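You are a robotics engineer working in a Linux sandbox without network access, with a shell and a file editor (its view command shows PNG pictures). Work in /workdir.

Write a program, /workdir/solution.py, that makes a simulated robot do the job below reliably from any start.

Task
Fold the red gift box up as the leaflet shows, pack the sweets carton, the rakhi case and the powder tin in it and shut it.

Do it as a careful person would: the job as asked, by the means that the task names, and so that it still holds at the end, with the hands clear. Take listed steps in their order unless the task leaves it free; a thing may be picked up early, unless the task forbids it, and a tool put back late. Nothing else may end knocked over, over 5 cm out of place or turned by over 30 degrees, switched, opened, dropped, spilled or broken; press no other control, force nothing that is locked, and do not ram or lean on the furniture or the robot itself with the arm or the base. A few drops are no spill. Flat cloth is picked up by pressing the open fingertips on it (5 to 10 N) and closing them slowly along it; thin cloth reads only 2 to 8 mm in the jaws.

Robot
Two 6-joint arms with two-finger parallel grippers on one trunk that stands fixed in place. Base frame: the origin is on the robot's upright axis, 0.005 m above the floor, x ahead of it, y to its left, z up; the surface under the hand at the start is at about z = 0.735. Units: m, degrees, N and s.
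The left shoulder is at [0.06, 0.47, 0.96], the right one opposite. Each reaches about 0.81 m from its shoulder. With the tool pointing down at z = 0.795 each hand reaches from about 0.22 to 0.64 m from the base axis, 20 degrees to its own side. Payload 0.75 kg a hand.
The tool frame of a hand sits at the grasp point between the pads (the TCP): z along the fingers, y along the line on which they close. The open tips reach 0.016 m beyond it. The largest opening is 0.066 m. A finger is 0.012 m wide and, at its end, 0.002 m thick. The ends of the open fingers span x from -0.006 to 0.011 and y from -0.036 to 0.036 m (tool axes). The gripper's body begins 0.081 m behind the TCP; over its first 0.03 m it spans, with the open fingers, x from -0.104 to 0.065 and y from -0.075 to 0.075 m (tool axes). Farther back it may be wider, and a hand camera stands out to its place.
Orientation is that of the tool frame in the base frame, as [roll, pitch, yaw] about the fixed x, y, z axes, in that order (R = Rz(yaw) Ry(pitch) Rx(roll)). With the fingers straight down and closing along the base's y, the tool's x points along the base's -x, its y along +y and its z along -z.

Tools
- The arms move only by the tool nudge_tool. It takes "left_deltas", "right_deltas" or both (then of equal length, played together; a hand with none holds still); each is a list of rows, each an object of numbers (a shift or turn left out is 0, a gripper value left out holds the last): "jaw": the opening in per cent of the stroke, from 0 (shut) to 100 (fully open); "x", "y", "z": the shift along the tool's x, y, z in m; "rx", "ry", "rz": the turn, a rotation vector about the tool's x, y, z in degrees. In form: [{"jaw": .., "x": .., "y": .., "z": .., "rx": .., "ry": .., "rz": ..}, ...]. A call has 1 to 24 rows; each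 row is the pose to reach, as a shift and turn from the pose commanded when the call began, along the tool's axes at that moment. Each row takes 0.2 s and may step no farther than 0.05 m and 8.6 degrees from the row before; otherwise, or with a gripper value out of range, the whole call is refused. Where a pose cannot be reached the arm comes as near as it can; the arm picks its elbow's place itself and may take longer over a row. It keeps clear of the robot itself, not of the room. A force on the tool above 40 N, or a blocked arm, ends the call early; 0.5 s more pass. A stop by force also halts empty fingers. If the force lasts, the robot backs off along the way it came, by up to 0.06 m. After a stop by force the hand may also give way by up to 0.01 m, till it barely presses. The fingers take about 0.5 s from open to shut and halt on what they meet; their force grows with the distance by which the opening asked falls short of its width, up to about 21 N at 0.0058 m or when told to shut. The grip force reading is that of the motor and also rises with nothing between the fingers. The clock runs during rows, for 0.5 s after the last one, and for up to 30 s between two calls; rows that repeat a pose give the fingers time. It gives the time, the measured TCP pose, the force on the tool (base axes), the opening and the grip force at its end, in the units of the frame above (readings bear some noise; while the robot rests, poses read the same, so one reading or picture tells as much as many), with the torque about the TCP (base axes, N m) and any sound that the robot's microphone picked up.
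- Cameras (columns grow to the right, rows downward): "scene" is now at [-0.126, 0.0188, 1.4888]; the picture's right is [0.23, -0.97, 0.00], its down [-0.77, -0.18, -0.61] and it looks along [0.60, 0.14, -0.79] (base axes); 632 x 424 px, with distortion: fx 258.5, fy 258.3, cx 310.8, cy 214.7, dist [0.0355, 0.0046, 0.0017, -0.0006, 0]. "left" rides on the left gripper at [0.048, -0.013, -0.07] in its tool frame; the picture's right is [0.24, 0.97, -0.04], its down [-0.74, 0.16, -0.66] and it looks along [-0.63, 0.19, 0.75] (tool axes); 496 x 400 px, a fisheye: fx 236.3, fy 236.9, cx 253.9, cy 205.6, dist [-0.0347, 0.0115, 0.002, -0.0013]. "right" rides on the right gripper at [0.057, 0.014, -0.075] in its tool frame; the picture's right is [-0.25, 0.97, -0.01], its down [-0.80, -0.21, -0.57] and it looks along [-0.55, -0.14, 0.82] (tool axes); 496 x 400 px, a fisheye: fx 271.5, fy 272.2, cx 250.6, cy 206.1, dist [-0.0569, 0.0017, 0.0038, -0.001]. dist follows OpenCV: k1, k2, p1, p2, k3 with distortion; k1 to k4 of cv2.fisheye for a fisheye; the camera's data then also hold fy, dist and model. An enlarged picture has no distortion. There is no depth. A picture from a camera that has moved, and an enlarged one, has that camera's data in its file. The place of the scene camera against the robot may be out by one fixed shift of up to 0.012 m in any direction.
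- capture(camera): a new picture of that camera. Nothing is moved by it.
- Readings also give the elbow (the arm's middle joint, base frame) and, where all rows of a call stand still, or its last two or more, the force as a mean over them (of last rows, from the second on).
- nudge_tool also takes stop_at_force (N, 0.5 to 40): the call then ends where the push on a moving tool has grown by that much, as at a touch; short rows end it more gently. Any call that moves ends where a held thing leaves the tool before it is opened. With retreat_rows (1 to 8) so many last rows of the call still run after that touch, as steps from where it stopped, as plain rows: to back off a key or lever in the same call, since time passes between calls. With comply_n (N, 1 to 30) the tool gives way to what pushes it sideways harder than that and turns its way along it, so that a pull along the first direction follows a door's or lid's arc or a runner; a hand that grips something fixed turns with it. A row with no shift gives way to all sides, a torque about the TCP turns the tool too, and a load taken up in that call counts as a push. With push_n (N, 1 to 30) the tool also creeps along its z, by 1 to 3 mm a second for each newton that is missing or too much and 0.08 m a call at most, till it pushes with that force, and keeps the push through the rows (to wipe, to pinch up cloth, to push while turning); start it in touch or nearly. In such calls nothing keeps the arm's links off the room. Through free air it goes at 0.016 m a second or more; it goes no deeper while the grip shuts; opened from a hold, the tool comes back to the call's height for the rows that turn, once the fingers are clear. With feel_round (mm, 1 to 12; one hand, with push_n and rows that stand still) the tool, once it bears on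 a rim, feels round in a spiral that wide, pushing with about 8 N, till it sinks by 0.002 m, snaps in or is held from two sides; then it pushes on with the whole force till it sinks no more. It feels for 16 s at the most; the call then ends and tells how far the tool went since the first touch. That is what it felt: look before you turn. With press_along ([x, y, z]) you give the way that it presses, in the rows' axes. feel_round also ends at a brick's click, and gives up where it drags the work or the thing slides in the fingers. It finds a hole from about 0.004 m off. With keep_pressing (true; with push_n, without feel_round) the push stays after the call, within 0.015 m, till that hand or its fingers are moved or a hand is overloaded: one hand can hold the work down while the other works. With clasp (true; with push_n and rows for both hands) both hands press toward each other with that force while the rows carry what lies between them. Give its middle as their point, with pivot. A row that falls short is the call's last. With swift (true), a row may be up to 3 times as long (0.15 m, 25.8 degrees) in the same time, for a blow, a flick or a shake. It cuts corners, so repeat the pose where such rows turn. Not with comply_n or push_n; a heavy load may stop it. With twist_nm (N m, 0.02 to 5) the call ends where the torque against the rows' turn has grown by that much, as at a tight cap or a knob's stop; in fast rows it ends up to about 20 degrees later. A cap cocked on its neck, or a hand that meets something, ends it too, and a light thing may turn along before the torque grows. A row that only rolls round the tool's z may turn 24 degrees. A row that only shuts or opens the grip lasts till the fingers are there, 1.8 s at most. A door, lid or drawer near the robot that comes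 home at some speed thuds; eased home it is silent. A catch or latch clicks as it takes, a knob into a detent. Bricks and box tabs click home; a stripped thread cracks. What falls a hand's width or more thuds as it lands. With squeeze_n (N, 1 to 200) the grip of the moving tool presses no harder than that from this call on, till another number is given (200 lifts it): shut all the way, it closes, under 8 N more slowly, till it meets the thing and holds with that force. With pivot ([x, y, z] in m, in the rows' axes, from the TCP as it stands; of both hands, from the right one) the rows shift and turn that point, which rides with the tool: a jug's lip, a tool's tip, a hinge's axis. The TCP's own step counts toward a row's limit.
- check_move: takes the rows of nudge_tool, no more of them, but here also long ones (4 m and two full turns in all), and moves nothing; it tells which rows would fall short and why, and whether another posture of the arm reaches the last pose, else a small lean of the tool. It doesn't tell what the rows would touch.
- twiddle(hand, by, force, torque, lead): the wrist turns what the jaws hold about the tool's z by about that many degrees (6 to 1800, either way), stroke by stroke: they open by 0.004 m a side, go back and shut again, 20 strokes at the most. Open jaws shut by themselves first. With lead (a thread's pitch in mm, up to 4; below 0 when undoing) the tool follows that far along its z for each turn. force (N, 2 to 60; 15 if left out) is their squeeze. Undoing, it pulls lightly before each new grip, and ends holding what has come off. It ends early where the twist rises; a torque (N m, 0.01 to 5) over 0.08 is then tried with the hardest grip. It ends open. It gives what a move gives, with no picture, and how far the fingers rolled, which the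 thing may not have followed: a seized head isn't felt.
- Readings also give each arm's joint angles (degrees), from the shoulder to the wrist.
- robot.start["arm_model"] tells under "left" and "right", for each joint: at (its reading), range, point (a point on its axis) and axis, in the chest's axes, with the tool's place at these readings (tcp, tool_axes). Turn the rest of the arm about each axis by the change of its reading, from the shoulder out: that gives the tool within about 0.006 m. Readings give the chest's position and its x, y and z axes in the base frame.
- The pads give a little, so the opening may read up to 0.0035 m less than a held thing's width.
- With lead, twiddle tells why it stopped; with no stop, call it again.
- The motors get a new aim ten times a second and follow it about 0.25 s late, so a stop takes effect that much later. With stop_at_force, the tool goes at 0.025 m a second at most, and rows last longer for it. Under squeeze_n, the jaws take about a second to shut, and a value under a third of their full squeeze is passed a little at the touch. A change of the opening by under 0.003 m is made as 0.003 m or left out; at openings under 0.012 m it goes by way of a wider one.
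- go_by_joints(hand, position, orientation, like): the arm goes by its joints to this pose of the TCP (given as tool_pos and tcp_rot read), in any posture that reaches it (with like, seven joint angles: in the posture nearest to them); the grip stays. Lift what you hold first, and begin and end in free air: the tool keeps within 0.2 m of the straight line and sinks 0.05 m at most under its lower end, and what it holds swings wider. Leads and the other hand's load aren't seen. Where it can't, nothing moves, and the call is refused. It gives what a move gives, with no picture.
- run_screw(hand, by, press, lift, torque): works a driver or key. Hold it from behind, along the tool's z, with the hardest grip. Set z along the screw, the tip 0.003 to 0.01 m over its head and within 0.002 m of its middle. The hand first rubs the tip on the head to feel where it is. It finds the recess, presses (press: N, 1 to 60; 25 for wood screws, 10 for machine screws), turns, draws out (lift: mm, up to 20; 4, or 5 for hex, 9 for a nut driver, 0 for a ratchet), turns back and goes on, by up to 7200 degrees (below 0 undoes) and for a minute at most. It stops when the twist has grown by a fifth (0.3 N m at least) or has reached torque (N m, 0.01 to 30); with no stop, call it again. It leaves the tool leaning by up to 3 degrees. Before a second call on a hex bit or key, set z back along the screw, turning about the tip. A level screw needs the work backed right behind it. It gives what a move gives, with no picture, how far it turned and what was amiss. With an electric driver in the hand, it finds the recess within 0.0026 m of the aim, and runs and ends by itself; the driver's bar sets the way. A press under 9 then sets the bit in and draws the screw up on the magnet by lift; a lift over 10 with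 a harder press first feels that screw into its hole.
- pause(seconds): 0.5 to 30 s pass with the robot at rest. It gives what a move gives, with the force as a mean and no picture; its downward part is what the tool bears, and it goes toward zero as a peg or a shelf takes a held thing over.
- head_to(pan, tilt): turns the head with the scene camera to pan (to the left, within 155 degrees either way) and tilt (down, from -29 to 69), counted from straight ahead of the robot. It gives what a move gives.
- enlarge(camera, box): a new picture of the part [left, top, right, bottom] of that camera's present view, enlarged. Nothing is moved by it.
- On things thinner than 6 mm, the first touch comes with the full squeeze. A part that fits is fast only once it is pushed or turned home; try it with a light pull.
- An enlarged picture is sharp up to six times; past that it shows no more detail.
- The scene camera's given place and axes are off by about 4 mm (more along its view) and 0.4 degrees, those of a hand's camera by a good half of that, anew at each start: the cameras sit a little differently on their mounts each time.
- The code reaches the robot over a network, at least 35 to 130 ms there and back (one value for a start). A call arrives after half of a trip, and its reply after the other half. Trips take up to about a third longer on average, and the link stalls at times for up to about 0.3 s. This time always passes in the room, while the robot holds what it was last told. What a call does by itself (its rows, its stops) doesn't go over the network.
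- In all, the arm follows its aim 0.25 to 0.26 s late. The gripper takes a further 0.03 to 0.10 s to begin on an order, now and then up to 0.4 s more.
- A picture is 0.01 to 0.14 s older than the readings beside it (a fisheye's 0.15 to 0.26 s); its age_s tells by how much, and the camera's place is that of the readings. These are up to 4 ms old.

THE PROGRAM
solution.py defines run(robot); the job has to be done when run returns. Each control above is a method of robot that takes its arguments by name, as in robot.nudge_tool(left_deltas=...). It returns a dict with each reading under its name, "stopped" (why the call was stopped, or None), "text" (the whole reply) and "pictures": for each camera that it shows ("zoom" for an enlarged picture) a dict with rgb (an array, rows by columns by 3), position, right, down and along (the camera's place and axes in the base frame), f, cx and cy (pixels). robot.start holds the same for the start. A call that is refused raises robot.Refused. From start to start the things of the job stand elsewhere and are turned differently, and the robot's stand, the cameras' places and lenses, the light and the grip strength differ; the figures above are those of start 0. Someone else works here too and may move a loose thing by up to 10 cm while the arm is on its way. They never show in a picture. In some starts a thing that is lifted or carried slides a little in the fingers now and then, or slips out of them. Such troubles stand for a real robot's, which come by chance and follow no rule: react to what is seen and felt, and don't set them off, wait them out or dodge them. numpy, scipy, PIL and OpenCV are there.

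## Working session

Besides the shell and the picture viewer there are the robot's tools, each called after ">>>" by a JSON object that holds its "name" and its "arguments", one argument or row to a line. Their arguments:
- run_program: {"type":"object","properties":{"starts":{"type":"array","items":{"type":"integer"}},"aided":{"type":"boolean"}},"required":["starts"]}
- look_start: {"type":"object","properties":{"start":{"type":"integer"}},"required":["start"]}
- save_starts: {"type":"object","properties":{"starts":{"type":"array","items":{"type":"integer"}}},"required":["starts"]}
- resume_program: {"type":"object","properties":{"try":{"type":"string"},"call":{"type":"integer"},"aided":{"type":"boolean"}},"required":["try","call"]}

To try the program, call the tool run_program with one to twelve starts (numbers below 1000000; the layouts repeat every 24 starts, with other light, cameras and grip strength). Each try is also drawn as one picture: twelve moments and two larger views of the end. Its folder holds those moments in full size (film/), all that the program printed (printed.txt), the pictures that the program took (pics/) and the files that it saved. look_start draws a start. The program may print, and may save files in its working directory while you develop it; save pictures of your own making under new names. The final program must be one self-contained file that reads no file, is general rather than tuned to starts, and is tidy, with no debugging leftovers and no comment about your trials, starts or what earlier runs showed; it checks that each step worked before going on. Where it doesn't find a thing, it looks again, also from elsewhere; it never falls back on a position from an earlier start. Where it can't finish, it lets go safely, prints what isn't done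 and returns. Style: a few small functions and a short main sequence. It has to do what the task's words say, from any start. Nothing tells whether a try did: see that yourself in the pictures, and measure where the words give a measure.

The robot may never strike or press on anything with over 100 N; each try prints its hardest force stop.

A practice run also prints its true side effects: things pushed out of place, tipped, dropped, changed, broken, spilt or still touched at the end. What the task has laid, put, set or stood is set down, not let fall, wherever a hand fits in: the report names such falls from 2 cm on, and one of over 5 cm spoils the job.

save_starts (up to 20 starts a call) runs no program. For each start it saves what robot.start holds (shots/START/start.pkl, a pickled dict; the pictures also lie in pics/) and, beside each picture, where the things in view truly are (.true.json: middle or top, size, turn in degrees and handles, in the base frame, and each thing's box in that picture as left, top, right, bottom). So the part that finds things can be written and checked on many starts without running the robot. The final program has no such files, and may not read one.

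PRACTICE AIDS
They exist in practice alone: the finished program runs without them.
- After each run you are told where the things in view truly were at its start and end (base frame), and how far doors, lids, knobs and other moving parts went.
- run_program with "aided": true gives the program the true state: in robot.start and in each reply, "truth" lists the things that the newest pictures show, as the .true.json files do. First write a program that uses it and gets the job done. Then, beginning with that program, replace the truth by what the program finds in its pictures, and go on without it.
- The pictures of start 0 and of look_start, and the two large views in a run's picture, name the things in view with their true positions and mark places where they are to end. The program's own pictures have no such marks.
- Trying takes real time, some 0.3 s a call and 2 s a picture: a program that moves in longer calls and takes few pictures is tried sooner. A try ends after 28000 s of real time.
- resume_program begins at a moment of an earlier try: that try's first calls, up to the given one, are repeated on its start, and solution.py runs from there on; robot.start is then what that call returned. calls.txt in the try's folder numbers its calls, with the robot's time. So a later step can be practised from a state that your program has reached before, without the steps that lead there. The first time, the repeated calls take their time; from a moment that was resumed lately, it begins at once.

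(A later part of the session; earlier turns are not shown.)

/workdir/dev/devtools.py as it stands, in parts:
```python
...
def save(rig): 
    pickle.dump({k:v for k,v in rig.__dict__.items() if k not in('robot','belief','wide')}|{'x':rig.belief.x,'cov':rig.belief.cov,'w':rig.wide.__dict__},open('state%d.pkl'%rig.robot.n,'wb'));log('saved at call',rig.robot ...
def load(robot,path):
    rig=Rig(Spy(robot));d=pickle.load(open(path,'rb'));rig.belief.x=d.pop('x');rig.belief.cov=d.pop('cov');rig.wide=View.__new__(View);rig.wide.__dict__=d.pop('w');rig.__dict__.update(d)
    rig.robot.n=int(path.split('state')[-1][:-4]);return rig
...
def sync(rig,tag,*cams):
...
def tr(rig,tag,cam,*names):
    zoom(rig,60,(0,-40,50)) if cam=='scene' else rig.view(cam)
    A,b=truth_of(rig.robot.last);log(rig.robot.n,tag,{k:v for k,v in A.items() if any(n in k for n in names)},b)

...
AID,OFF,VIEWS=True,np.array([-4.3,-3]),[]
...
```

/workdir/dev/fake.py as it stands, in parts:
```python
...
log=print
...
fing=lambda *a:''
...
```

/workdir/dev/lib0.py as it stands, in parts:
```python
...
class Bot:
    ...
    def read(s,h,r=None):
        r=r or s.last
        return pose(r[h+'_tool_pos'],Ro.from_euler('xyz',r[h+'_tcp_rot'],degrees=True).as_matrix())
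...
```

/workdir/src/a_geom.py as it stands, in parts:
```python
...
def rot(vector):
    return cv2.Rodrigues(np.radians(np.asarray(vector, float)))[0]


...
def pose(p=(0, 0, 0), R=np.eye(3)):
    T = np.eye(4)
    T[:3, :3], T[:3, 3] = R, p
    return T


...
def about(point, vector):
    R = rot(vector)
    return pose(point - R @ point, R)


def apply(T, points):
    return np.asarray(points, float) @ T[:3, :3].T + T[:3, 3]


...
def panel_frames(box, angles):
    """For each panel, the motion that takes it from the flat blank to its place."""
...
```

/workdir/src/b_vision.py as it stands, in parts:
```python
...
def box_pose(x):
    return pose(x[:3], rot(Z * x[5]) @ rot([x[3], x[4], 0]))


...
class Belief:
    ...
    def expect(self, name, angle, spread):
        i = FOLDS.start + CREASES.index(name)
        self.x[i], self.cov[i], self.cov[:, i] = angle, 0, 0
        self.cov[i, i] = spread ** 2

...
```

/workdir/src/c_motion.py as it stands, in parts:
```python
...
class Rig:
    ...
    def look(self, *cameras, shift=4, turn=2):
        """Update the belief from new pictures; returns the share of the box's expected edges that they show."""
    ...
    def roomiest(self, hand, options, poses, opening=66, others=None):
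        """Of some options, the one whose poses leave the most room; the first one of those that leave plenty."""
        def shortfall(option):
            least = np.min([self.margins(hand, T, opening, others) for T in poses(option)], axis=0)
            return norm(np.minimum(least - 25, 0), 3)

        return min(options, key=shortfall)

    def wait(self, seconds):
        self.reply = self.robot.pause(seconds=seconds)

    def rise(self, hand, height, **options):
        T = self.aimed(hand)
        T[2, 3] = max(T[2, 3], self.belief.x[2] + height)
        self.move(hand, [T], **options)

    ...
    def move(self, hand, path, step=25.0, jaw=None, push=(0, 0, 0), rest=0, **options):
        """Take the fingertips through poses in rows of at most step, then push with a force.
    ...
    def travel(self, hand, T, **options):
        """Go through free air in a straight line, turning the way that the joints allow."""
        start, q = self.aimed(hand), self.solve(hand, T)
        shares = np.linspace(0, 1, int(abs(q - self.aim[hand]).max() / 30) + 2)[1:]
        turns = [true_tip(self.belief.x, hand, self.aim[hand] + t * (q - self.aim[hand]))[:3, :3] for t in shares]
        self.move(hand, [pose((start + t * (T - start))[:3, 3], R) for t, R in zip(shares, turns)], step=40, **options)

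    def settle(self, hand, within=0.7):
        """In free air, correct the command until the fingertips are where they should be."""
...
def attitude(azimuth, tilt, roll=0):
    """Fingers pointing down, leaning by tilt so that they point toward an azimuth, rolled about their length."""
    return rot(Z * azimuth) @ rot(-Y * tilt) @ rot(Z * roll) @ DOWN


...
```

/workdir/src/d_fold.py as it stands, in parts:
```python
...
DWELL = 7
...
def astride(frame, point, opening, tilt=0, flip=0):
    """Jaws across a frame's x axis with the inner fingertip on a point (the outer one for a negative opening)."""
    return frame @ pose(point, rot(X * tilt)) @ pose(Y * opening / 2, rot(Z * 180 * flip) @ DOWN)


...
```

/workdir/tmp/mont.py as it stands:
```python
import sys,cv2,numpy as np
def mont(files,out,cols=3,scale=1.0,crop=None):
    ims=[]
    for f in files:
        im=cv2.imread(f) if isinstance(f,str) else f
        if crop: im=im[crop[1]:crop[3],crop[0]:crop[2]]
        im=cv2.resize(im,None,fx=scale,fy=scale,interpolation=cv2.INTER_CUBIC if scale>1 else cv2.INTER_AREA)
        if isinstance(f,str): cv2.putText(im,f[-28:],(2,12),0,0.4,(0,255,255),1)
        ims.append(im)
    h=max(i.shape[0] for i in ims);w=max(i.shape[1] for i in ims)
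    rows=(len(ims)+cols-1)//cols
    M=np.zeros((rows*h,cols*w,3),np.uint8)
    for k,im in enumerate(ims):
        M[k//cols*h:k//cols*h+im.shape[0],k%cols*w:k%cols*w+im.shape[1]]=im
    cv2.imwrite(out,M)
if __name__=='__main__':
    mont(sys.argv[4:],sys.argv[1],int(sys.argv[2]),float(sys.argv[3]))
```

View /workdir/tmp/m.png

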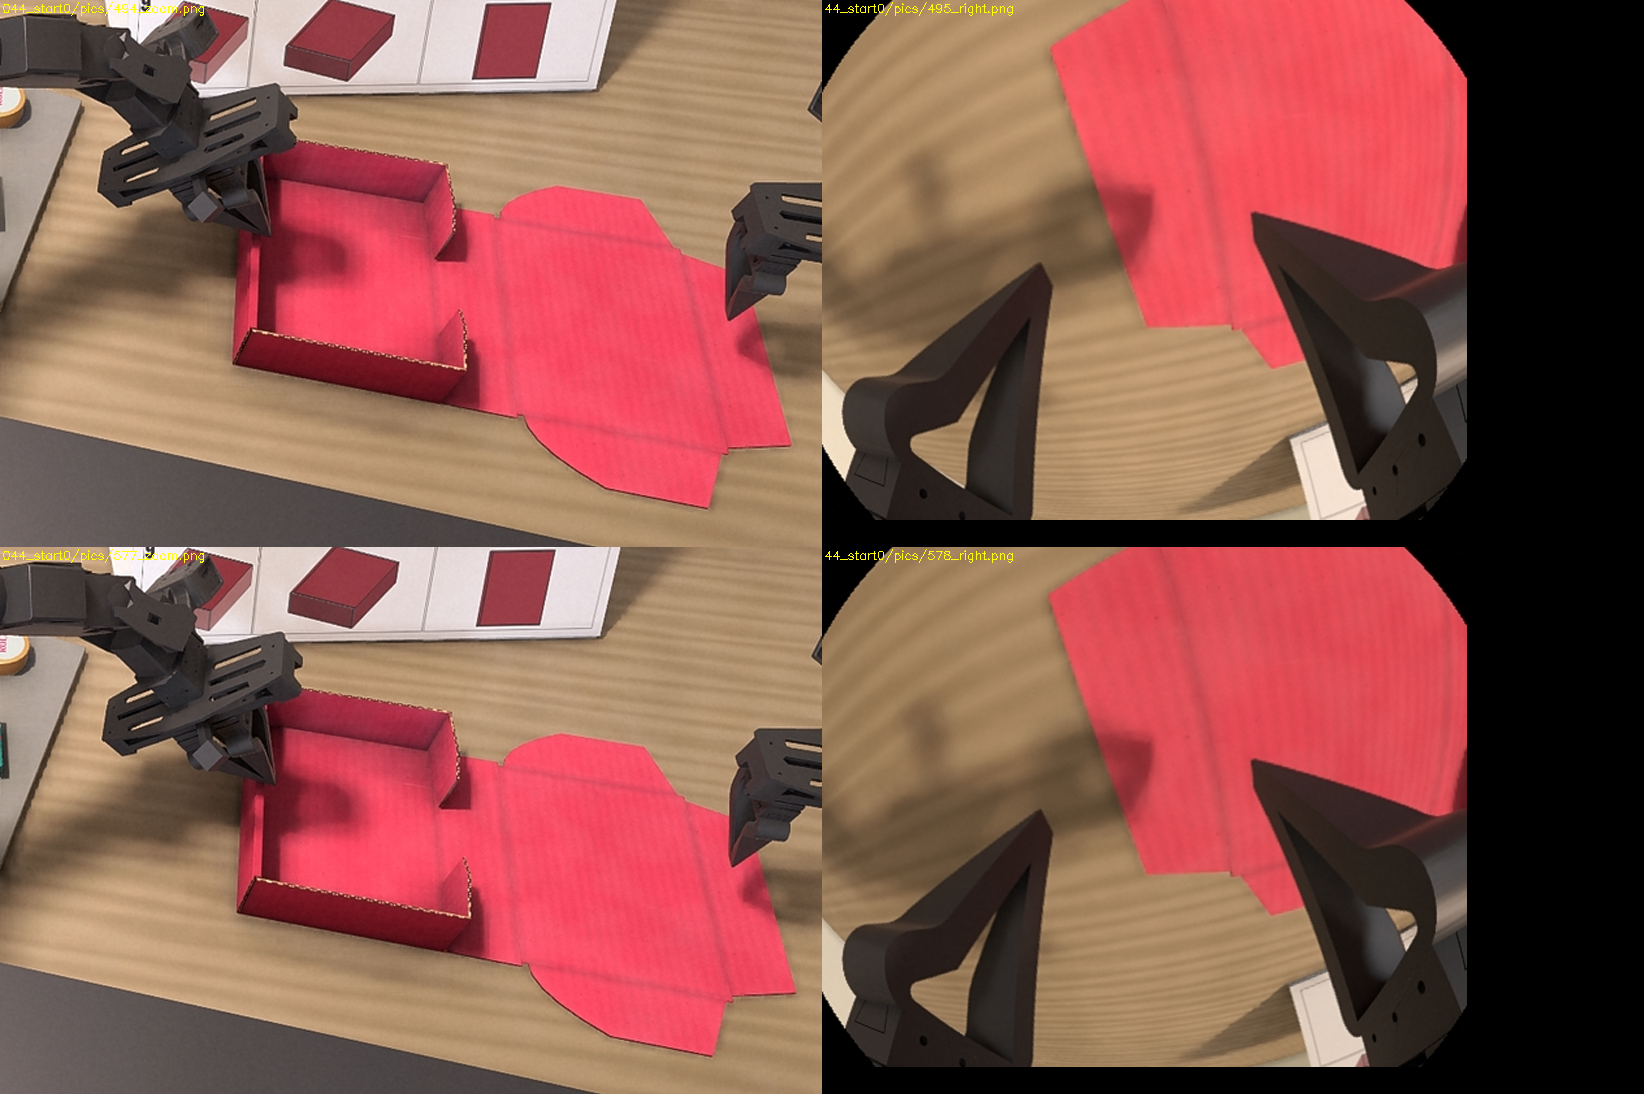

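```bash
cd /workdir && ./lg 038 | cut -c1-200 | head -14
python3 - <<'E'
import re
s=open('/workdir/src/b_vision.py').read()
s=s.replace("return pose(x[:3], rot(Z * x[5]) @ rot([x[3], x[4], 0]))","return pose(x[:3], rot(Z * x[5])) @ about(75 * Y, -X * x[3]) @ about(91 * X, Y * x[4])")
open('/workdir/src/b_vision.py','w').write(s)
E
cat > dev/e3.py <<'E'
def run(robot):
    global AID
    rig=load(robot,'/workdir/runs/044_start0/state428.pkl');bel=rig.belief;B=bel.box;N=('back','lid','flap','wing');AID=False
    def press(t,z=0): return astride(B,np.array([-20,75.25,0])+rot(-X*t)@Z*53.5+[0,-15,-4.5+z],0,-52,0)
    def down(t): return B[:3,:3]@rot(-X*(t-3))@Z*-15
    h='left';rig.rise(h,70);rig.move(h,[press(0,12)]);rig.settle(h,1.5);rig.move(h,[press(0)],step=4,push=down(3));log(fing(rig,h))
    rig.travel('right',B@pose((0,-370,130),attitude(90,55,90)),jaw=50,squeeze_n=200)
    for t in(6,12,18):
        rig.move(h,[press(t)],step=3,push=down(t));log(fing(rig,h));tr(rig,t,'scene',*N)
    bel.x[3]=18;bel.cov[3,3]=16;bel.expect('back',-5,4);bel.expect('lid',-1,2)
    for n in('flap','far wing','near wing'): bel.expect(n,-2,3)
    rig.look('scene','right');log(bel.x[:6]);save(rig)
    h='right'
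    E=apply(inv(B)@panel_frames(bel.box,bel.angles)['flap'],(0,-313.3,.75));log('E',E)
    R=attitude(90,55,90)
    rig.move(h,[B@pose(E-25*R[:,2],R),B@pose(E+20*R[:,2],R)],step=15)
    rig.move(h,[B@pose(E+20*R[:,2],R)],jaw=0,squeeze_n=12,rest=3);log(fing(rig,h));tr(rig,'grip','scene',*N)
    def at(b,l,f,out=0): return panel_frames(B,{'back':b,'lid':l,'flap':f})['flap']@pose((0,-293-out,.75),attitude(90,90,90))
    rig.move(h,[at(25,8,5)],step=12)
    rig.move('left',[press(9),press(0)],step=4,push=down(3));log(fing(rig,'left'));tr(rig,'flat','scene',*N);save(rig)
    for b in(50,75,90):
        rig.move(h,[at(a,a/3,0) for a in np.linspace(b-20,b,4)],step=15);tr(rig,b,'scene',*N);log(fing(rig,h))
    rig.wait(6);tr(rig,'peak','scene',*N);save(rig)
    rig.move(h,[at(a,a/3,0) for a in np.linspace(90,52,6)],step=15)
    rig.move(h,[at(52,17,0)],jaw=40,rest=1);rig.move(h,[at(52,17,0,50)]);bel.x[3]=0;bel.cov[3]=bel.cov[:,3]=0;bel.cov[3,3]=1e-4
    sync(rig,'free','scene','right');save(rig)
E
./mk dev/e3.py; python3 dev/fake.py | grep .
```

```text
0
278 grip {inner 43.8, rim 2.4, front 3.3, nfe 82.8, ns 85.6, ffe 83.5, fs 81.6} ([0.389, -0.205, 0.736], 1.0, 0)
[-47. 149.2 23.3] [-47. 148.1 24.2] w1.4 F9.6 [ 6 -9 -2]
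280 35 {inner 23.5, rim -1.2, front 29.4, nfe 82.8, ns 85.6, ffe 83.5, fs 81.6} ([0.388, -0.204, 0.736], 1.0, 0)
[-48.2 142. 48.5] [-48.2 140.9 49.4] w1.4 F13.2 [ 1 -1 -10]
282 70 {inner -8.5, rim -4.0, nfe 85.7, front 65.5, ns 83.6, ffe 84.6, fs 81.1} ([0.388, -0.204, 0.736], 1.0, 0)
[-48. 115.5 72.7] [-48. 114.4 73.6] w1.4 F12.4 [-8 14 2]
287 out {inner 7.1, ns 83.6, rim -0.3, front 34.7, nfe 83.2, fs 80.9} ([0.388, -0.204, 0.736], 1.0, 0)
saved at call 287
290 (55, 75, 30) {inner 17.1, rim 2.5, nfe 83.7, front 55.9, ns 83.3, ffe 83.9, fs 80.9} ([0.388, -0.204, 0.736], 1.0, 0)
[-46.7 140.7 55.2] [-46.6 117.3 74.7] w30.4 F0.0 [-8 11 4]
292 (72, 100, 40) {inner 24.3, rim 4.5, nfe 86.3, front 71.6, ns 82.3, ffe 85.7, fs 80.3} ([0.388, -0.204, 0.736], 1.0, 0)
[-45.5 111.8 74. ] [-45.4 88.5 93.5] w30.4 F0.0 [-8 14 2]
294 (83, 130, 42) {inner 26.1, rim 4.9, nfe 89.7, front 89.9, ns 82.1, ffe 89.8, fs 79.9} ([0.388, -0.204, 0.736], 1.0, 0)
[ 392.  -187.9  736.1   18.     0.     0.7]
E [   0.  -300.6   95.9]
  tight right -2 roll line ['<module>25', 'run820'] [   0.  -221.5  107.1] [  4.    0.9 115.1  26.6  63.6 169.8]
  tight right -14 roll line ['<module>25', 'run820'] [   0.  -118.9  163. ] [  38.4   14.2   90.1   -7.6   80.9 -142.9]
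  tight right -14 roll line ['<module>25', 'run822'] [   0.  -214.6  113.6] [  7.    0.5 113.9  23.4  63.6 174.5]
  tight right -6 roll line ['<module>25', 'run823'] [   0.  -215.3  113. ] [  6.7   0.6 114.   23.8  63.6 174. ]
  tight right -7 roll line ['<module>25', 'run823'] [  -0.  -246.8  151.8] [  3.6  -2.7 108.4  22.5  72.9 174.7]
time 54.59999999999999
```

```bash
cd /workdir && sed -i 's/attitude(90,55,90)/attitude(90,55,-90)/g;s/attitude(90,90,90)/attitude(90,90,-90)/' dev/e3.py && ./mk dev/e3.py; python3 dev/fake.py | grep .
```

```text
[ 392.  -187.9  736.1   18.     0.     0.7]
E [   0.  -300.6   95.9]
time 38.79999999999999
```

>>> {"name": "resume_program", "arguments": {
  "try": "044_start0",
  "call": 428,
  "aided": true
}}

```text
start 0: the program ran to its end; ended at 701 s after 34 calls; force stops 0; side effects: gift roll is still touched; picture: runs/045_start0/film.png
truly, at the start (base frame, m): red gift box middle [0.392, -0.141, 0.736], turned -170.0 degrees; sweets carton middle [0.325, 0.17, 0.755], turned 86.0 degrees; red gift box inside top [0.392, -0.143, 0.737], turned -170.0 degrees; rakhi case middle [0.399, 0.114, 0.754], turned 105.0 degrees; powder tin middle [0.504, 0.105, 0.755], turned 9.0 degrees; small project board middle [0.41, 0.135, 0.741], turned 84.0 degrees; red gift box back wall middle [0.41, -0.241, 0.736], turned to 0.0 degrees (shut 90.0, open 0.0); red gift box inner wall middle [0.364, 0.013, 0.736], turned to -0.0 degrees (shut 90.0, open 0.0); red gift box lid middle [0.427, -0.336, 0.736], turned to -0.0 degrees (shut 90.0, open 0.0); red gift box wall top middle [0.369, -0.014, 0.736], turned to -0.1 degrees (shut 90.0, open 0.0); red gift box left back ear middle [0.524, -0.219, 0.736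], turned to 0.0 degrees (shut 90.0, open 0.0); red gift box right back ear middle [0.295, -0.26, 0.736], turned to 0.0 degrees (shut 90.0, open 0.0); red gift box front wall middle [0.374, -0.042, 0.736], turned to 0.0 degrees (shut 90.0, open 0.0); red gift box left side middle [0.507, -0.121, 0.736], turned to 0.1 degrees (shut 90.0, open 0.0); red gift box left lid wing middle [0.533, -0.321, 0.736], turned to 0.0 degrees (shut 90.0, open 0.0); red gift box right side middle [0.277, -0.162, 0.736], turned to -0.0 degrees (shut 90.0, open 0.0)
truly, at the end (base frame, m): red gift box middle [0.396, -0.181, 0.736], turned -178.0 degrees; sweets carton middle [0.323, 0.169, 0.754], turned 84.0 degrees; red gift box inside top [0.396, -0.182, 0.737], turned -178.0 degrees; rakhi case middle [0.395, 0.112, 0.753], turned 103.0 degrees; powder tin middle [0.5, 0.103, 0.753], turned 8.0 degrees; red gift box wall top middle [0.393, -0.108, 0.788], turned to 93.0 degrees (shut 90.0, open 0.0); red gift box inner wall middle [0.393, -0.11, 0.762], turned to 87.3 degrees (shut 90.0, open 0.0); red gift box front wall middle [0.393, -0.106, 0.762], turned to 89.5 degrees (shut 90.0, open 0.0); red gift box right front ear middle [0.332, -0.11, 0.762], turned to 89.6 degrees (shut 90.0, open 0.0); red gift box lid flap middle [0.403, -0.392, 0.901], turned to 5.1 degrees (shut 90.0, open 0.0); red gift box right side middle [0.305, -0.184, 0.762], turned to 89.9 degrees (shut 90.0, open 0.0); red gift box left side middle [0.487, -0.177, 0.762], turned to 89.5 degrees (shut 90.0, open 0.0); red gift box right back ear middle [0.335, -0.256, 0.762], turned to 86.7 degrees (shut 90.0, open 0.0); red gift box left back ear middle [0.462, -0.252, 0.762], turned to 86.2 degrees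 (shut 90.0, open 0.0); red gift box back wall middle [0.399, -0.276, 0.752], turned to 36.8 degrees (shut 90.0, open 0.0); red gift box lid middle [0.401, -0.339, 0.825], turned to 16.5 degrees (shut 90.0, open 0.0)
truly, parts that move: red gift box back wall turns from 90 (shut) to 0 (open) degrees: 0 at the start, -2.2 to 84.3 on the way, 36.8 at the end; red gift box inner wall turns from 90 (shut) to 0 (open) degrees: -0 at the start, -0 to 87.6 on the way, 87.3 at the end; red gift box lid turns from 90 (shut) to 0 (open) degrees: -0 at the start, -1.1 to 36.5 on the way, 16.5 at the end; red gift box wall top turns from 90 (shut) to 0 (open) degrees: -0.1 at the start, -0.1 to 93 on the way, 93 at the end; red gift box left back ear turns from 90 (shut) to 0 (open) degrees: 0 at the start, -1.1 to 144.6 on the way, 86.2 at the end; red gift box right back ear turns from 90 (shut) to 0 (open) degrees: 0 at the start, -0.5 to 145.4 on the way, 86.7 at the end; red gift box front wall turns from 90 (shut) to 0 (open) degrees: 0 at the start, 0 to 90.5 on the way, 89.5 at the end; red gift box left side turns from 90 (shut) to 0 (open) degrees: 0.1 at the start, 0.1 to 89.5 on the way, 89.5 at the end
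```

```bash
cd /workdir && ./lg | cut -c1-240
```

```text
[-21.1 59.5 49.8] [-21.1 59.5 49.8] w0.0 F12.4 [ 6 -9 12]
[-21.1 64.5 50.1] [-21.1 64.5 50.1] w0.0 F12.1 [ 6 -8 6]
437 6 {flap 0.3, nbe 85.8, fbe 85.2, back -2.2, lid -0.8, fwing 0.1} ([0.394, -0.182, 0.743], 1.0, 6)
[-21.3 68.7 49.5] [-21.3 68.7 49.5] w0.0 F12.7 [ 3 -3 6]
439 12 {flap 0.3, nbe 85.8, fbe 85.2, back -2.2, lid -0.8, fwing 0.1} ([0.394, -0.181, 0.749], 1.0, 10)
[-21.2 74.7 48.8] [-21.2 74.7 48.8] w0.0 F12.4 [ 3 -3 6]
441 18 {flap 0.3, nbe 85.8, fbe 85.2, back -2.2, lid -0.8, fwing 0.1} ([0.394, -0.179, 0.757], 1.0, 16)
 look 443 0.81 [ 389.1 -183.8 0.8] ([0.394, -0.179], 1.0) front 90/89.5 rim 90/91.6 inner 90/87.6 back -2/-2.2 fs 91/89.5 ffe 90/? fbe 86/85.2 ns 89/90.0 nfe 90/89.6 nbe 86/85.8 nwing -2/? 0.2s
[ 389.1 -183.8 736.2 16.3 0. 0.8]
saved at call 443
E [ -2.4 -296.1 99.4]
[ 0.5 -292.7 -17.7] [ 0.5 -293.4 -19.7] w2.1 F10.7 [0 0 3]
446 grip {flap 21.0, lid -1.1, fwing 0.1, nbe 85.8, nwing 0.2, fbe 85.2} ([0.394, -0.179, 0.757], 1.0, 16)
[-18. 43.5 42.2] [-18. 43.5 42.2] w0.0 F12.2 [-2 2 15]
449 flat {flap 7.4, lid 10.9, nbe 85.8, fwing 0.1, nwing 0.2, fbe 85.2} ([0.395, -0.181, 0.738], 1.0, 2)
saved at call 449
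451 50 {flap 4.3, lid 13.0, nbe 87.7, fwing 0.1, nwing 0.2} ([0.396, -0.181, 0.737], 2.0, 1)
[ 5. -224.5 114.6] [ 5. -225.5 113.7] w1.4 F13.1 [-2 -1 -5]
453 75 {flap 1.4, lid 29.0, nbe 88.7, fwing 0.1, back 70.4} ([0.396, -0.18, 0.736], 2.0, 0)
[ 4.7 -117.1 168.4] [ 4.7 -118.5 168.3] w1.4 F12.6 [-9 -6 -1]
455 90 {flap -0.1, lid 36.5, back 84.3, nbe 89.3, fwing 0.1} ([0.396, -0.18, 0.736], 2.0, 0)
[ 2.6 -43.7 170.6] [ 2.6 -45.1 170.9] w1.4 F13.2 [-10 -10 0]
457 peak {flap -0.1, lid 36.5, back 84.3, nbe 89.3, fwing 0.1} ([0.397, -0.18, 0.736], 2.0, 0)
saved at call 457
462 free share 0.79 {rim (93.0, 93), inner (87.3, 87), front (89.5, 89), nfe (89.6, 90), flap (5.1, 4), ns (89.9, 89), fs (89.5, 92), nbe (86.7, 87), fbe (86.2, 86), back (36.8, 38), lid (16.5, 16)} ([0.396, -0.181, 0.736], 2.0, 0) [ 392. -
saved at call 462
```

View /workdir/runs/045_start0/film.png

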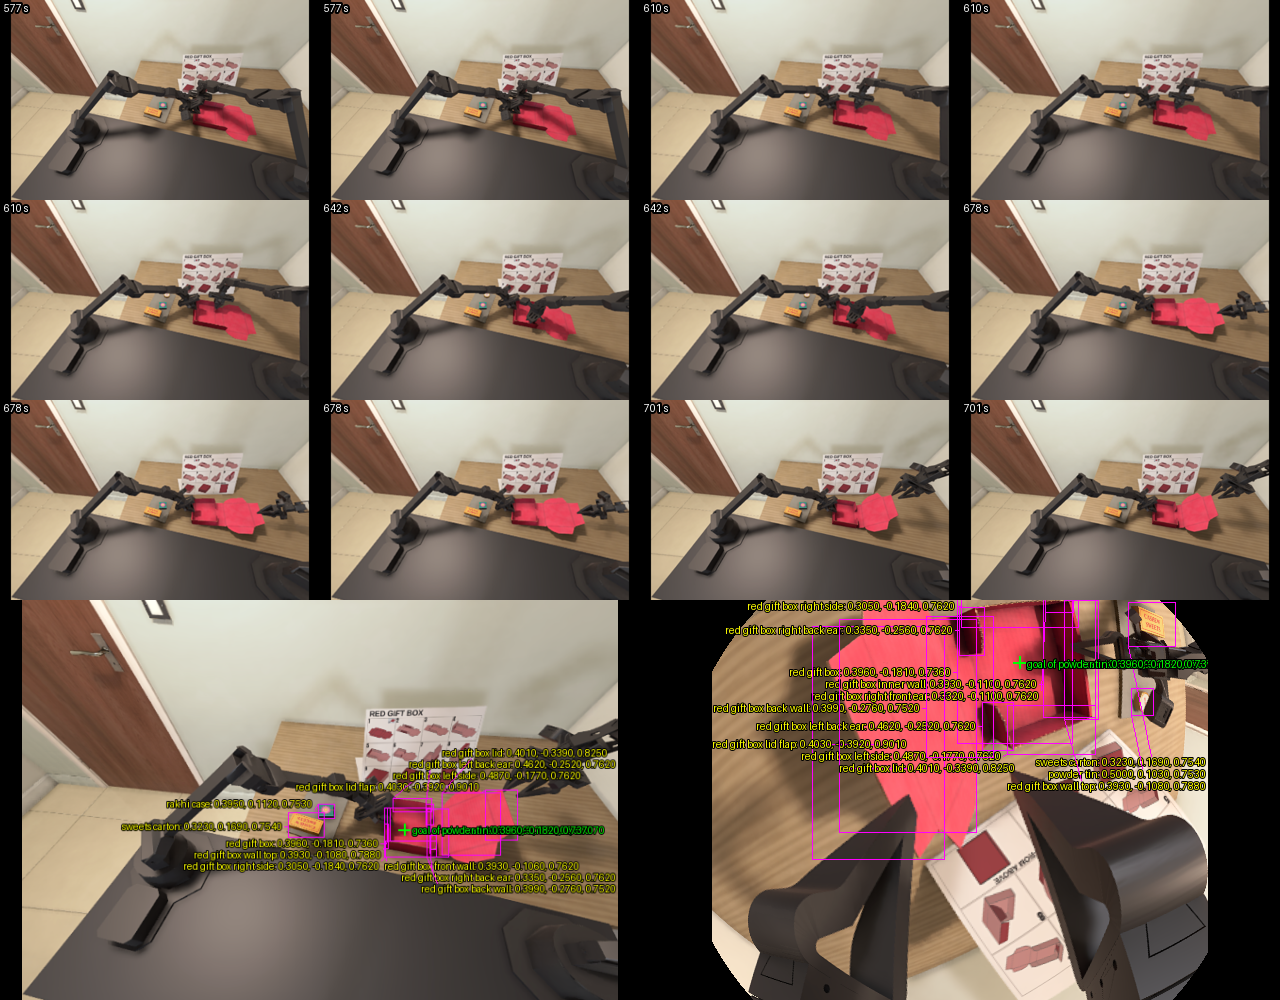

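```bash
cd /workdir
cat > dev/e3.py <<'E'
N=('back','lid','flap','wing')
def roll(rig,name,grips,states,back):
    h='right';bel=rig.belief;B=bel.box;A=bel.angles
    def at(s,G): return panel_frames(B,A|s)[name]@G
    def ramp(s0,s1,n): return [{k:(A|s0)[k]+t*(s1[k]-(A|s0)[k]) for k in s1} for t in np.linspace(0,1,n)]
    go=ramp({},states,12)
    G=rig.roomiest(h,[g@pose(R=rot(Z*r)) for g in grips for r in(0,180)],lambda G:[at(s,G) for s in go],0)
    rig.rise(h,260);rig.travel(h,at({},G@pose(-75*Z)),jaw=36,rest=1);rig.look('scene',h);A=bel.angles;B=bel.box
    rig.move(h,[at({},G)],step=15);rig.move(h,[at({},G)],jaw=0,squeeze_n=12,rest=3);log(fing(rig,h))
    rig.move(h,[at(s,G) for s in ramp({},states,12)],step=10);rig.wait(DWELL);tr(rig,'peak '+name,h,*N);tr(rig,'','scene',*N)
    rig.move(h,[at(s,G) for s in ramp(states,back,6)],step=10);rig.move(h,[at(back,G)],jaw=20,rest=1);rig.move(h,[at(back,G@pose(-75*Z))],rest=1)
    for k in('back','lid','flap'): bel.expect(k,A[k],4)
    for k in back: bel.expect(k,back[k],8)
    rig.look('scene',h);save(rig)
def run(robot):
    rig=load(robot,'/workdir/runs/045_start0/state462.pkl');bel=rig.belief;h='right'
    for n,s in(('far wing',1),('near wing',-1)):
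        roll(rig,n,[pose((s*122,-234,.75),attitude(90+s*20,90,90))],{n:146},{n:88})
    roll(rig,'flap',[pose((20,-298,.75),attitude(90,90,90))],{'flap':108,'back':32,'lid':12},{'flap':65,'back':36,'lid':15})
    B=bel.box
    def vee(b,l,f,out=0):
        F=panel_frames(np.eye(4),{'back':b,'lid':l,'flap':f});a=apply(F['lid'],(20,-247,0));p=apply(F['flap'],(20,-291,0))
        w=norm(p-a);return astride(B,p,-w,min(50,180-b-l-f/2),way)@pose(-out*Z),w
    def poses(k):
        nonlocal way;way=k;return [vee(37,16,60)[0],vee(70,32,178)[0]]
    way=0;way=rig.roomiest(h,(0,1),poses)
    A=bel.angles;b,l,f=A['back'],A['lid'],A['flap']
    rig.travel(h,vee(b,l,f,60)[0],jaw=40,squeeze_n=200)
    for S in([(b,l,f),(54,24,f+5),(70,32,f+10)],[(70,32,85),(70,32,100)],[(70,32,115),(70,32,130)],[(70,32,150),(70,32,165)]):
        P=[vee(*s) for s in S];rig.move(h,[p[0] for p in P],jaw=[p[1] for p in P],step=8);tr(rig,S[-1],'scene',*N);log(fing(rig,h))
    rig.move(h,[vee(70,32,178)[0]],jaw=0,squeeze_n=12,rest=3);tr(rig,'flat','scene',*N);log(fing(rig,h));save(rig)
E
./mk dev/e3.py; python3 dev/fake.py | grep .
```

```text
  tight right -0 roll line ['roll806', 'travel512'] [ 147.7 -221.1  175.9] [ -4.8  49.1  47.6  33.5 106.7 168.3]
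  tight right 1 roll line ['run816', 'roll807'] [ 122.  -179.4  119.1] [ -0.7  45.4  66.   33.6  92.2 163.7]
  tight right 5 roll line ['run816', 'roll807'] [ 122.  -179.4  119.1] [ -0.7  45.4  66.   33.6  92.2 163.7]
  tight right 5 roll line ['run816', 'roll808'] [  58.5 -163.7  130.6] [  6.1   9.9 119.7  39.1  35.7  13.2]
time 96.60000000000005
```

>>> {"name": "resume_program", "arguments": {
  "try": "045_start0",
  "call": 462,
  "aided": true
}}

```text
start 0: the program crashed; ended at 811 s after 58 calls; force stops 0; side effects: gift flap is still touched; gift roll is still touched; picture: runs/046_start0/film.png
truly, at the start (base frame, m): red gift box middle [0.392, -0.141, 0.736], turned -170.0 degrees; sweets carton middle [0.325, 0.17, 0.755], turned 86.0 degrees; red gift box inside top [0.392, -0.143, 0.737], turned -170.0 degrees; rakhi case middle [0.399, 0.114, 0.754], turned 105.0 degrees; powder tin middle [0.504, 0.105, 0.755], turned 9.0 degrees; small project board middle [0.41, 0.135, 0.741], turned 84.0 degrees; red gift box back wall middle [0.41, -0.241, 0.736], turned to 0.0 degrees (shut 90.0, open 0.0); red gift box inner wall middle [0.364, 0.013, 0.736], turned to -0.0 degrees (shut 90.0, open 0.0); red gift box lid middle [0.427, -0.336, 0.736], turned to -0.0 degrees (shut 90.0, open 0.0); red gift box wall top middle [0.369, -0.014, 0.736], turned to -0.1 degrees (shut 90.0, open 0.0); red gift box left back ear middle [0.524, -0.219, 0.736], turned to 0.0 degrees (shut 90.0, open 0.0); red gift box right back ear middle [0.295, -0.26, 0.736], turned to 0.0 degrees (shut 90.0, open 0.0); red gift box front wall middle [0.374, -0.042, 0.736], turned to 0.0 degrees (shut 90.0, open 0.0); red gift box left side middle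 [0.507, -0.121, 0.736], turned to 0.1 degrees (shut 90.0, open 0.0); red gift box left lid wing middle [0.533, -0.321, 0.736], turned to 0.0 degrees (shut 90.0, open 0.0); red gift box right side middle [0.277, -0.162, 0.736], turned to -0.0 degrees (shut 90.0, open 0.0)
truly, at the end (base frame, m): red gift box middle [0.397, -0.18, 0.736], turned -177.0 degrees; sweets carton middle [0.323, 0.169, 0.754], turned 84.0 degrees; red gift box inside top [0.397, -0.181, 0.737], turned -177.0 degrees; rakhi case middle [0.395, 0.112, 0.753], turned 103.0 degrees; powder tin middle [0.5, 0.103, 0.753], turned 8.0 degrees; red gift box wall top middle [0.393, -0.107, 0.788], turned to 92.0 degrees (shut 90.0, open 0.0); red gift box inner wall middle [0.394, -0.11, 0.762], turned to 87.2 degrees (shut 90.0, open 0.0); red gift box front wall middle [0.393, -0.105, 0.762], turned to 89.7 degrees (shut 90.0, open 0.0); red gift box lid flap middle [0.399, -0.222, 0.901], turned to 74.0 degrees (shut 90.0, open 0.0); red gift box right front ear middle [0.332, -0.11, 0.762], turned to 89.6 degrees (shut 90.0, open 0.0); red gift box lid middle [0.402, -0.268, 0.836], turned to 69.7 degrees (shut 90.0, open 0.0); red gift box right side middle [0.306, -0.184, 0.762], turned to 89.9 degrees (shut 90.0, open 0.0); red gift box left lid wing middle [0.49, -0.244, 0.833], turned to 84.7 degrees (shut 90.0, open 0.0); red gift box left side middle [0.488, -0.175, 0.762], turned to 89.5 degrees (shut 90.0, open 0.0); red gift box right lid wing middle [0.312, -0.253, 0.833], turned to 85.7 degrees (shut 90.0, open 0.0); red gift box right back ear middle [0.338, -0.256, 0.762], turned to 87.0 degrees (shut 90.0, open 0.0)
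truly, parts that move: red gift box back wall turns from 90 (shut) to 0 (open) degrees: 0 at the start, -2.2 to 84.3 on the way, 34.5 at the end; red gift box inner wall turns from 90 (shut) to 0 (open) degrees: -0 at the start, -0 to 87.6 on the way, 87.2 at the end; red gift box lid turns from 90 (shut) to 0 (open) degrees: -0 at the start, -1.1 to 69.7 on the way, 69.7 at the end; red gift box wall top turns from 90 (shut) to 0 (open) degrees: -0.1 at the start, -0.1 to 93.2 on the way, 92 at the end; red gift box left back ear turns from 90 (shut) to 0 (open) degrees: 0 at the start, 0 to 86.2 on the way, 86 at the end; red gift box right back ear turns from 90 (shut) to 0 (open) degrees: 0 at the start, 0 to 89.3 on the way, 87 at the end; red gift box front wall turns from 90 (shut) to 0 (open) degrees: 0 at the start, 0 to 90.5 on the way, 89.7 at the end; red gift box left side turns from 90 (shut) to 0 (open) degrees: 0.1 at the start, 0.1 to 89.5 on the way, 89.5 at the end
Traceback (most recent call last):
  File "solution.py", line 828, in run
    P=[vee(*s) for s in S];rig.move(h,[p[0] for p in P],jaw=[p[1] for p in P],step=8);tr(rig,S[-1],'scene',*N);log(fing(rig,h))
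                           ~~~~~~~~^^^^^^^^^^^^^^^^^^^^^^^^^^^^^^^^^^^^^^^^^^^^^^^^^^
  File "solution.py", line 505, in move
    self.send(hand, rows + rows[-1:] * rest, options)
    ~~~~~~~~~^^^^^^^^^^^^^^^^^^^^^^^^^^^^^^^^^^^^^^^^
  File "solution.py", line 547, in send
    raise Failed(why)
<run_path>.Failed: stopped in row 4 (right hand): the held thing left the tool; the commanded pose is now the measured one
```

```bash
cd /workdir && ./lg | sed 's/front 9[^ ]* rim [^ ]* inner [^ ]*//' | cut -c1-240
```

```text
 look 467 0.66 [ 391.6 -181.6 1.6] ([0.396, -0.18], 2.0) front 89/89.5 rim 93/93.0 inner 87/87.3 back 37/36.8 lid 17/? flap 4/5.1 fs 92/89.5 ffe 90/? fbe 86/86.2 ns 88/89.9 nfe 90/89.6 nbe 87/86.7 nwing -2/? 0.2s
[ 124.7 -181.8 119.4] [ 124.7 -181. 120. ] w1.0 F13.3 [14 -1 1]
473 peak fwing {fwing 143.4, flap -4.2, lid 20.3, nbe 86.4} ([0.396, -0.18, 0.736], 2.0, 0)
474 {fwing 143.4, flap -4.2, lid 20.3, nbe 86.4} ([0.396, -0.18, 0.736], 2.0, 0)
 look 479 0.76 [ 392.2 -181.4 2.1] ([0.396, -0.18], 2.0) front 89/89.5 rim 93/93.1 inner 87/87.2 back 34/? lid 15/? flap 3/0.5 fs 92/89.5 ffe 90/89.6 fbe 86/85.7 fwing 86/84.7 ns 88/89.9 nfe 90/89.6 nbe 87/86.4 0.2s
saved at call 479
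 look 483 0.74 [ 392.2 -181.1 2.1] ([0.396, -0.18], 2.0) front 89/89.5 rim 92/93.1 inner 87/87.2 back 33/33.4 lid 16/? fs 92/89.5 ffe 90/89.6 fbe 86/85.7 fwing 86/? ns 88/89.9 nfe 91/89.6 nbe 87/86.4 nwing -2/0.2 0.2s
[-122.4 -189.7 108.8] [-122.4 -190.7 107.9] w1.4 F12.3 [0 0 0]
489 peak nwing {nwing 145.1, flap -9.0, lid 15.6, nbe 86.3, fwing 84.7} ([0.397, -0.18, 0.736], 3.0, 0)
490 {nwing 145.1, flap -9.0, lid 15.6, nbe 86.3, fwing 84.7} ([0.397, -0.18, 0.736], 3.0, 0)
 look 495 0.82 [ 393.3 -180.9 2.8] ([0.397, -0.18], 3.0) front 89/89.5 rim 92/93.2 inner 87/87.2 back 33/? lid 16/15.0 fs 92/89.5 ffe 90/89.6 fbe 86/85.9 fwing 86/? ns 88/89.9 nfe 91/89.6 nbe 87/86.5 nwing 87/85.7 0.2s
saved at call 495
 look 499 0.79 [ 393.3 -180.9 2.8] ([0.397, -0.18], 3.0) front 89/89.5 rim 92/93.2 inner 88/87.2 back 33/34.5 lid 16/15.0 fs 92/89.5 ffe 90/89.6 fbe 86/85.9 fwing 86/? ns 88/89.9 nfe 91/89.6 nbe 87/86.5 nwing 87/? 0.2s
[ 21.6 -230.8 158.4] [ 21.6 -231.5 157.8] w1.0 F12.6 [-3 1 3]
505 peak flap {flap 104.9, lid 17.2, fwing 84.7, nwing 85.7, nbe 85.9} ([0.397, -0.18, 0.736], 3.0, 0)
506 {flap 104.9, lid 17.2, fwing 84.7, nwing 85.7, nbe 85.9} ([0.397, -0.18, 0.736], 3.0, 0)
 look 511 0.82 [ 393.2 -180.8 2.7] ([0.397, -0.18], 3.0) front 89/89.5 rim 92/93.2 inner 88/87.2 back 33/? lid 19/15.7 flap 63/61.3 fs 92/89.5 ffe 90/89.6 fbe 86/86.0 fwing 86/84.7 ns 88/89.9 nfe 91/89.6 nbe 87/86.5 nwing 87/? 0.2s
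saved at call 511
515 (70, 32, np.float64(72.60610850967444)) {flap 71.2, lid 33.8, fwing 84.7, nwing 85.7} ([0.397, -0.18, 0.736], 3.0, 0)
[ 24.3 -42.2 191.6] [ 24.3 -70.2 166.8] w37.4 F0.3 [-8 -3 2]
517 (70, 32, 100) {flap 88.2, lid 40.7, fwing 84.7, nwing 85.7} ([0.397, -0.18, 0.736], 3.0, 0)
[ 23.3 -44.1 181.4] [ 23.3 -69. 168. ] w28.3 F0.2 [-2 -2 0]
519 (70, 32, 130) {flap 98.7, lid 50.2, fwing 84.7, nwing 85.7} ([0.397, -0.18, 0.736], 3.0, 0)
[ 23.7 -49.2 173.9] [ 23.7 -67.9 169.5] w19.2 F0.5 [-8 -5 1]
 !! 520 stopped in row 4 (right hand) the held thing left the tool; the commanded pose is now the measured one
```

```bash
cd /workdir
cat > dev/e3.py <<'E'
N=('back','lid','flap','wing')
def run(robot):
    rig=load(robot,'/workdir/runs/046_start0/state511.pkl');bel=rig.belief;B=bel.box
    h='left';rig.rise(h,70);rig.move(h,[astride(B,p,0,-45,0) for p in((-20,100,65),(-20,90,30))]);rig.move(h,[astride(B,(-20,77,30),0,-45,0)],step=5)
    h='right';W=58
    def vee(b,l,f,out=0,r=30):
        p=apply(panel_frames(np.eye(4),{'back':b,'lid':l,'flap':f})['flap'],(35,-269-r,0))
        return astride(B,p,-W,min(50,180-b-l-np.degrees(np.arcsin(r*np.sin(np.radians(f))/W))),way)@pose(-out*Z)
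    def poses(k):
        nonlocal way;way=k;return [vee(37,16,60),vee(90,78,100)]
    way=0;way=rig.roomiest(h,(0,1),poses)
    A=bel.angles;b,l,f=A['back'],A['lid'],A['flap']
    rig.travel(h,vee(b,l,f,40),jaw=W,squeeze_n=200)
    for S in([(b,l,f),(54,24,f+5),(72,32,f+5)],[(82,37,f+3),(89,42,f+3)],[(90,54,f+3)],[(90,66,f+3)],[(90,67,85),(90,68,107)],[(90,73,107),(90,77,103)]):
        rig.move(h,[vee(*s) for s in S],step=8);tr(rig,S[-1],'scene',*N);tr(rig,'',h,*N);log(fing(rig,h))
        if S[-1][1]==66: rig.move('left',[astride(B,(-20,200,80),0,-45,0)]);save(rig)
    save(rig)
    def top(l,t): return astride(B,apply(panel_frames(np.eye(4),{'back':90,'lid':l})['lid'],(35,-269+57,0)),W,t,way)
    rig.move(h,[top(78,20)],step=8);tr(rig,'B off','scene',*N)
    rig.move(h,[top(90,10)],step=5);tr(rig,'down','scene',*N);log(fing(rig,h))
    rig.move(h,[top(90,0)],step=5,push=-15*Z,rest=3);tr(rig,'pressed','scene',*N);log(fing(rig,h))
    rig.rise(h,150);rig.wait(5);tr(rig,'free','scene',*N);save(rig)
E
./mk dev/e3.py; python3 dev/fake.py | grep .
```

```text
  tight right -2 arm line ['<module>25', 'run813'] [35.  49.7 93.4] [44.  39.1 73.  -3.  69.6 40.4]
time 36.79999999999998
```

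>>> {"name": "resume_program", "arguments": {
  "try": "046_start0",
  "call": 511,
  "aided": true
}}

```text
start 0: the program ran to its end; ended at 834 s after 33 calls; force stops 0; side effects: none; picture: runs/047_start0/film.png
truly, at the start (base frame, m): red gift box middle [0.392, -0.141, 0.736], turned -170.0 degrees; sweets carton middle [0.325, 0.17, 0.755], turned 86.0 degrees; red gift box inside top [0.392, -0.143, 0.737], turned -170.0 degrees; rakhi case middle [0.399, 0.114, 0.754], turned 105.0 degrees; powder tin middle [0.504, 0.105, 0.755], turned 9.0 degrees; small project board middle [0.41, 0.135, 0.741], turned 84.0 degrees; red gift box back wall middle [0.41, -0.241, 0.736], turned to 0.0 degrees (shut 90.0, open 0.0); red gift box inner wall middle [0.364, 0.013, 0.736], turned to -0.0 degrees (shut 90.0, open 0.0); red gift box lid middle [0.427, -0.336, 0.736], turned to -0.0 degrees (shut 90.0, open 0.0); red gift box wall top middle [0.369, -0.014, 0.736], turned to -0.1 degrees (shut 90.0, open 0.0); red gift box left back ear middle [0.524, -0.219, 0.736], turned to 0.0 degrees (shut 90.0, open 0.0); red gift box right back ear middle [0.295, -0.26, 0.736], turned to 0.0 degrees (shut 90.0, open 0.0); red gift box front wall middle [0.374, -0.042, 0.736], turned to 0.0 degrees (shut 90.0, open 0.0); red gift box left side middle [0.507, -0.121, 0.736], turned to 0.1 degrees (shut 90.0, open 0.0); red gift box left lid wing middle [0.533, -0.321, 0.736], turned to 0.0 degrees (shut 90.0, open 0.0); red gift box right side middle [0.277, -0.162, 0.736], turned to -0.0 degrees (shut 90.0, open 0.0)
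truly, at the end (base frame, m): red gift box middle [0.395, -0.199, 0.736], turned -177.0 degrees; sweets carton middle [0.323, 0.169, 0.754], turned 84.0 degrees; red gift box inside top [0.395, -0.2, 0.737], turned -177.0 degrees; rakhi case middle [0.395, 0.112, 0.753], turned 103.0 degrees; powder tin middle [0.5, 0.103, 0.753], turned 8.0 degrees; red gift box lid flap middle [0.392, -0.149, 0.883], turned to 25.1 degrees (shut 90.0, open 0.0); red gift box left lid wing middle [0.484, -0.205, 0.819], turned to 87.5 degrees (shut 90.0, open 0.0); red gift box lid middle [0.396, -0.225, 0.833], turned to 57.4 degrees (shut 90.0, open 0.0); red gift box wall top middle [0.391, -0.127, 0.788], turned to 91.9 degrees (shut 90.0, open 0.0); small project board middle [0.407, 0.131, 0.74], turned 82.0 degrees; red gift box inner wall middle [0.392, -0.13, 0.762], turned to 87.3 degrees (shut 90.0, open 0.0); red gift box front wall middle [0.391, -0.124, 0.762], turned to 89.5 degrees (shut 90.0, open 0.0); red gift box left side middle [0.486, -0.195, 0.762], turned to 89.5 degrees (shut 90.0, open 0.0); red gift box right lid wing middle [0.307, -0.214, 0.819], turned to 87.9 degrees (shut 90.0, open 0.0); red gift box right front ear middle [0.33, -0.13, 0.762], turned to 89.6 degrees (shut 90.0, open 0.0); red gift box left back ear middle [0.462, -0.269, 0.762], turned to 89.2 degrees (shut 90.0, open 0.0)
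truly, parts that move: red gift box back wall turns from 90 (shut) to 0 (open) degrees: 0 at the start, 0 to 90.5 on the way, 89.2 at the end; red gift box inner wall turns from 90 (shut) to 0 (open) degrees: -0 at the start, -0 to 87.3 on the way, 87.3 at the end; red gift box lid turns from 90 (shut) to 0 (open) degrees: -0 at the start, -0 to 90 on the way, 57.4 at the end; red gift box wall top turns from 90 (shut) to 0 (open) degrees: -0.1 at the start, -0.1 to 93.2 on the way, 91.9 at the end; red gift box left back ear turns from 90 (shut) to 0 (open) degrees: 0 at the start, 0 to 90.1 on the way, 89.2 at the end; red gift box right back ear turns from 90 (shut) to 0 (open) degrees: 0 at the start, 0 to 86.7 on the way, 86.4 at the end; red gift box front wall turns from 90 (shut) to 0 (open) degrees: 0 at the start, 0 to 89.9 on the way, 89.5 at the end; red gift box left side turns from 90 (shut) to 0 (open) degrees: 0.1 at the start, 0.1 to 89.5 on the way, 89.5 at the end
```

```bash
cd /workdir && ./lg | sed 's/front 9[^ ]* rim [^ ]* inner [^ ]*//;s/np.float64//' | cut -c1-200; python3 tmp/mont.py tmp/m.png 4 0.6 $(ls runs/047_start0/pics/*zoom.png)
```

```text
518 (72, 32, (67.60610850967444)) {flap 67.5, lid 30.7, fwing 84.7, nwing 85.7, fbe 88.7} ([0.399, -0.18, 0.736], 4.0, 0)
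519 {flap 67.5, lid 30.7, fwing 84.7, nwing 85.7, fbe 88.7, back 72.4} ([0.399, -0.18, 0.736], 4.0, 0)
[ 39.3 -28.3 194.6] [ 39.6 -67.7 151.5] w58.4 F0.4 [-8 -2 2]
521 (89, 42, (65.60610850967444)) {flap 69.0, lid 39.1, fwing 85.1, nwing 86.0, fbe 90.0, back 90.5} ([0.399, -0.18, 0.736], 4.0, 0)
522 {flap 69.0, lid 39.1, fwing 85.1, nwing 86.0, fbe 90.0} ([0.399, -0.18, 0.736], 4.0, 0)
[ 39.1 45.7 153.8] [ 39.2 -8.8 132.7] w58.4 F0.4 [-8 -5 0]
524 (90, 54, (65.60610850967444)) {flap 68.1, lid 52.9, fwing 87.5, nwing 87.9, fbe 90.0} ([0.4, -0.18, 0.736], 4.0, 0)
525 {flap 68.1, lid 52.8, fwing 87.5, nwing 87.9, fbe 90.0} ([0.4, -0.18, 0.736], 4.0, 0)
[ 39.8 66.3 123.2] [ 39.7 8.4 115. ] w58.4 F0.5 [-8 -6 1]
527 (90, 66, (65.60610850967444)) {flap 67.9, lid 65.2, fwing 87.7, nwing 88.0, fbe 90.0} ([0.399, -0.18, 0.736], 4.0, 0)
528 {flap 67.9, lid 65.3, fwing 87.7, nwing 88.0, fbe 90.0} ([0.399, -0.18, 0.736], 4.0, 0)
[38.6 78.1 92.1] [38.4 19.8 96. ] w58.4 F0.2 [-8 -8 1]
saved at call 529
531 (90, 68, 107) {flap 66.0, lid 71.7, fwing 87.8, nwing 88.0, fbe 89.8} ([0.397, -0.198, 0.736], 3.0, 0)
532 {flap 66.0, lid 71.7, fwing 87.8, nwing 88.0, fbe 89.8} ([0.397, -0.198, 0.736], 3.0, 0)
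[36.6 61.2 77.2] [36.7 3.3 85. ] w58.4 F0.5 [11 11 -3]
534 (90, 77, 103) {flap 64.2, lid 79.7, fwing 87.9, fbe 90.0, nwing 88.0} ([0.399, -0.198, 0.736], 2.0, 0)
535 {flap 64.1, lid 79.7, fwing 87.9, fbe 90.0, nwing 88.0} ([0.399, -0.198, 0.736], 2.0, 0)
[39.5 64.3 54.4] [39.6 8.5 71.5] w58.4 F0.6 [ -8 -11 1]
saved at call 535
537 B off {flap 61.4, lid 80.1, fwing 87.9, fbe 90.0, back 90.5} ([0.399, -0.198, 0.736], 2.0, 0)
539 down {flap 23.9, lid 87.7, fwing 88.0, fbe 90.1, back 90.5} ([0.4, -0.197, 0.736], 2.0, 0)
[41.5 67.3 67.5] [41.1 9.8 57. ] w58.4 F0.9 [-9 -8 9]
541 pressed {flap 2.7, lid 90.0, fwing 88.0, fbe 89.6, back 89.2} ([0.4, -0.197, 0.736], 2.0, 0)
[40.6 66.3 55.1] [40.9 8.6 55. ] w57.7 F0.1 [ 8 5 15]
544 free {flap 25.1, fwing 87.5, lid 57.4, nwing 87.9, fbe 89.2} ([0.395, -0.199, 0.736], 3.0, 0)
saved at call 544
```

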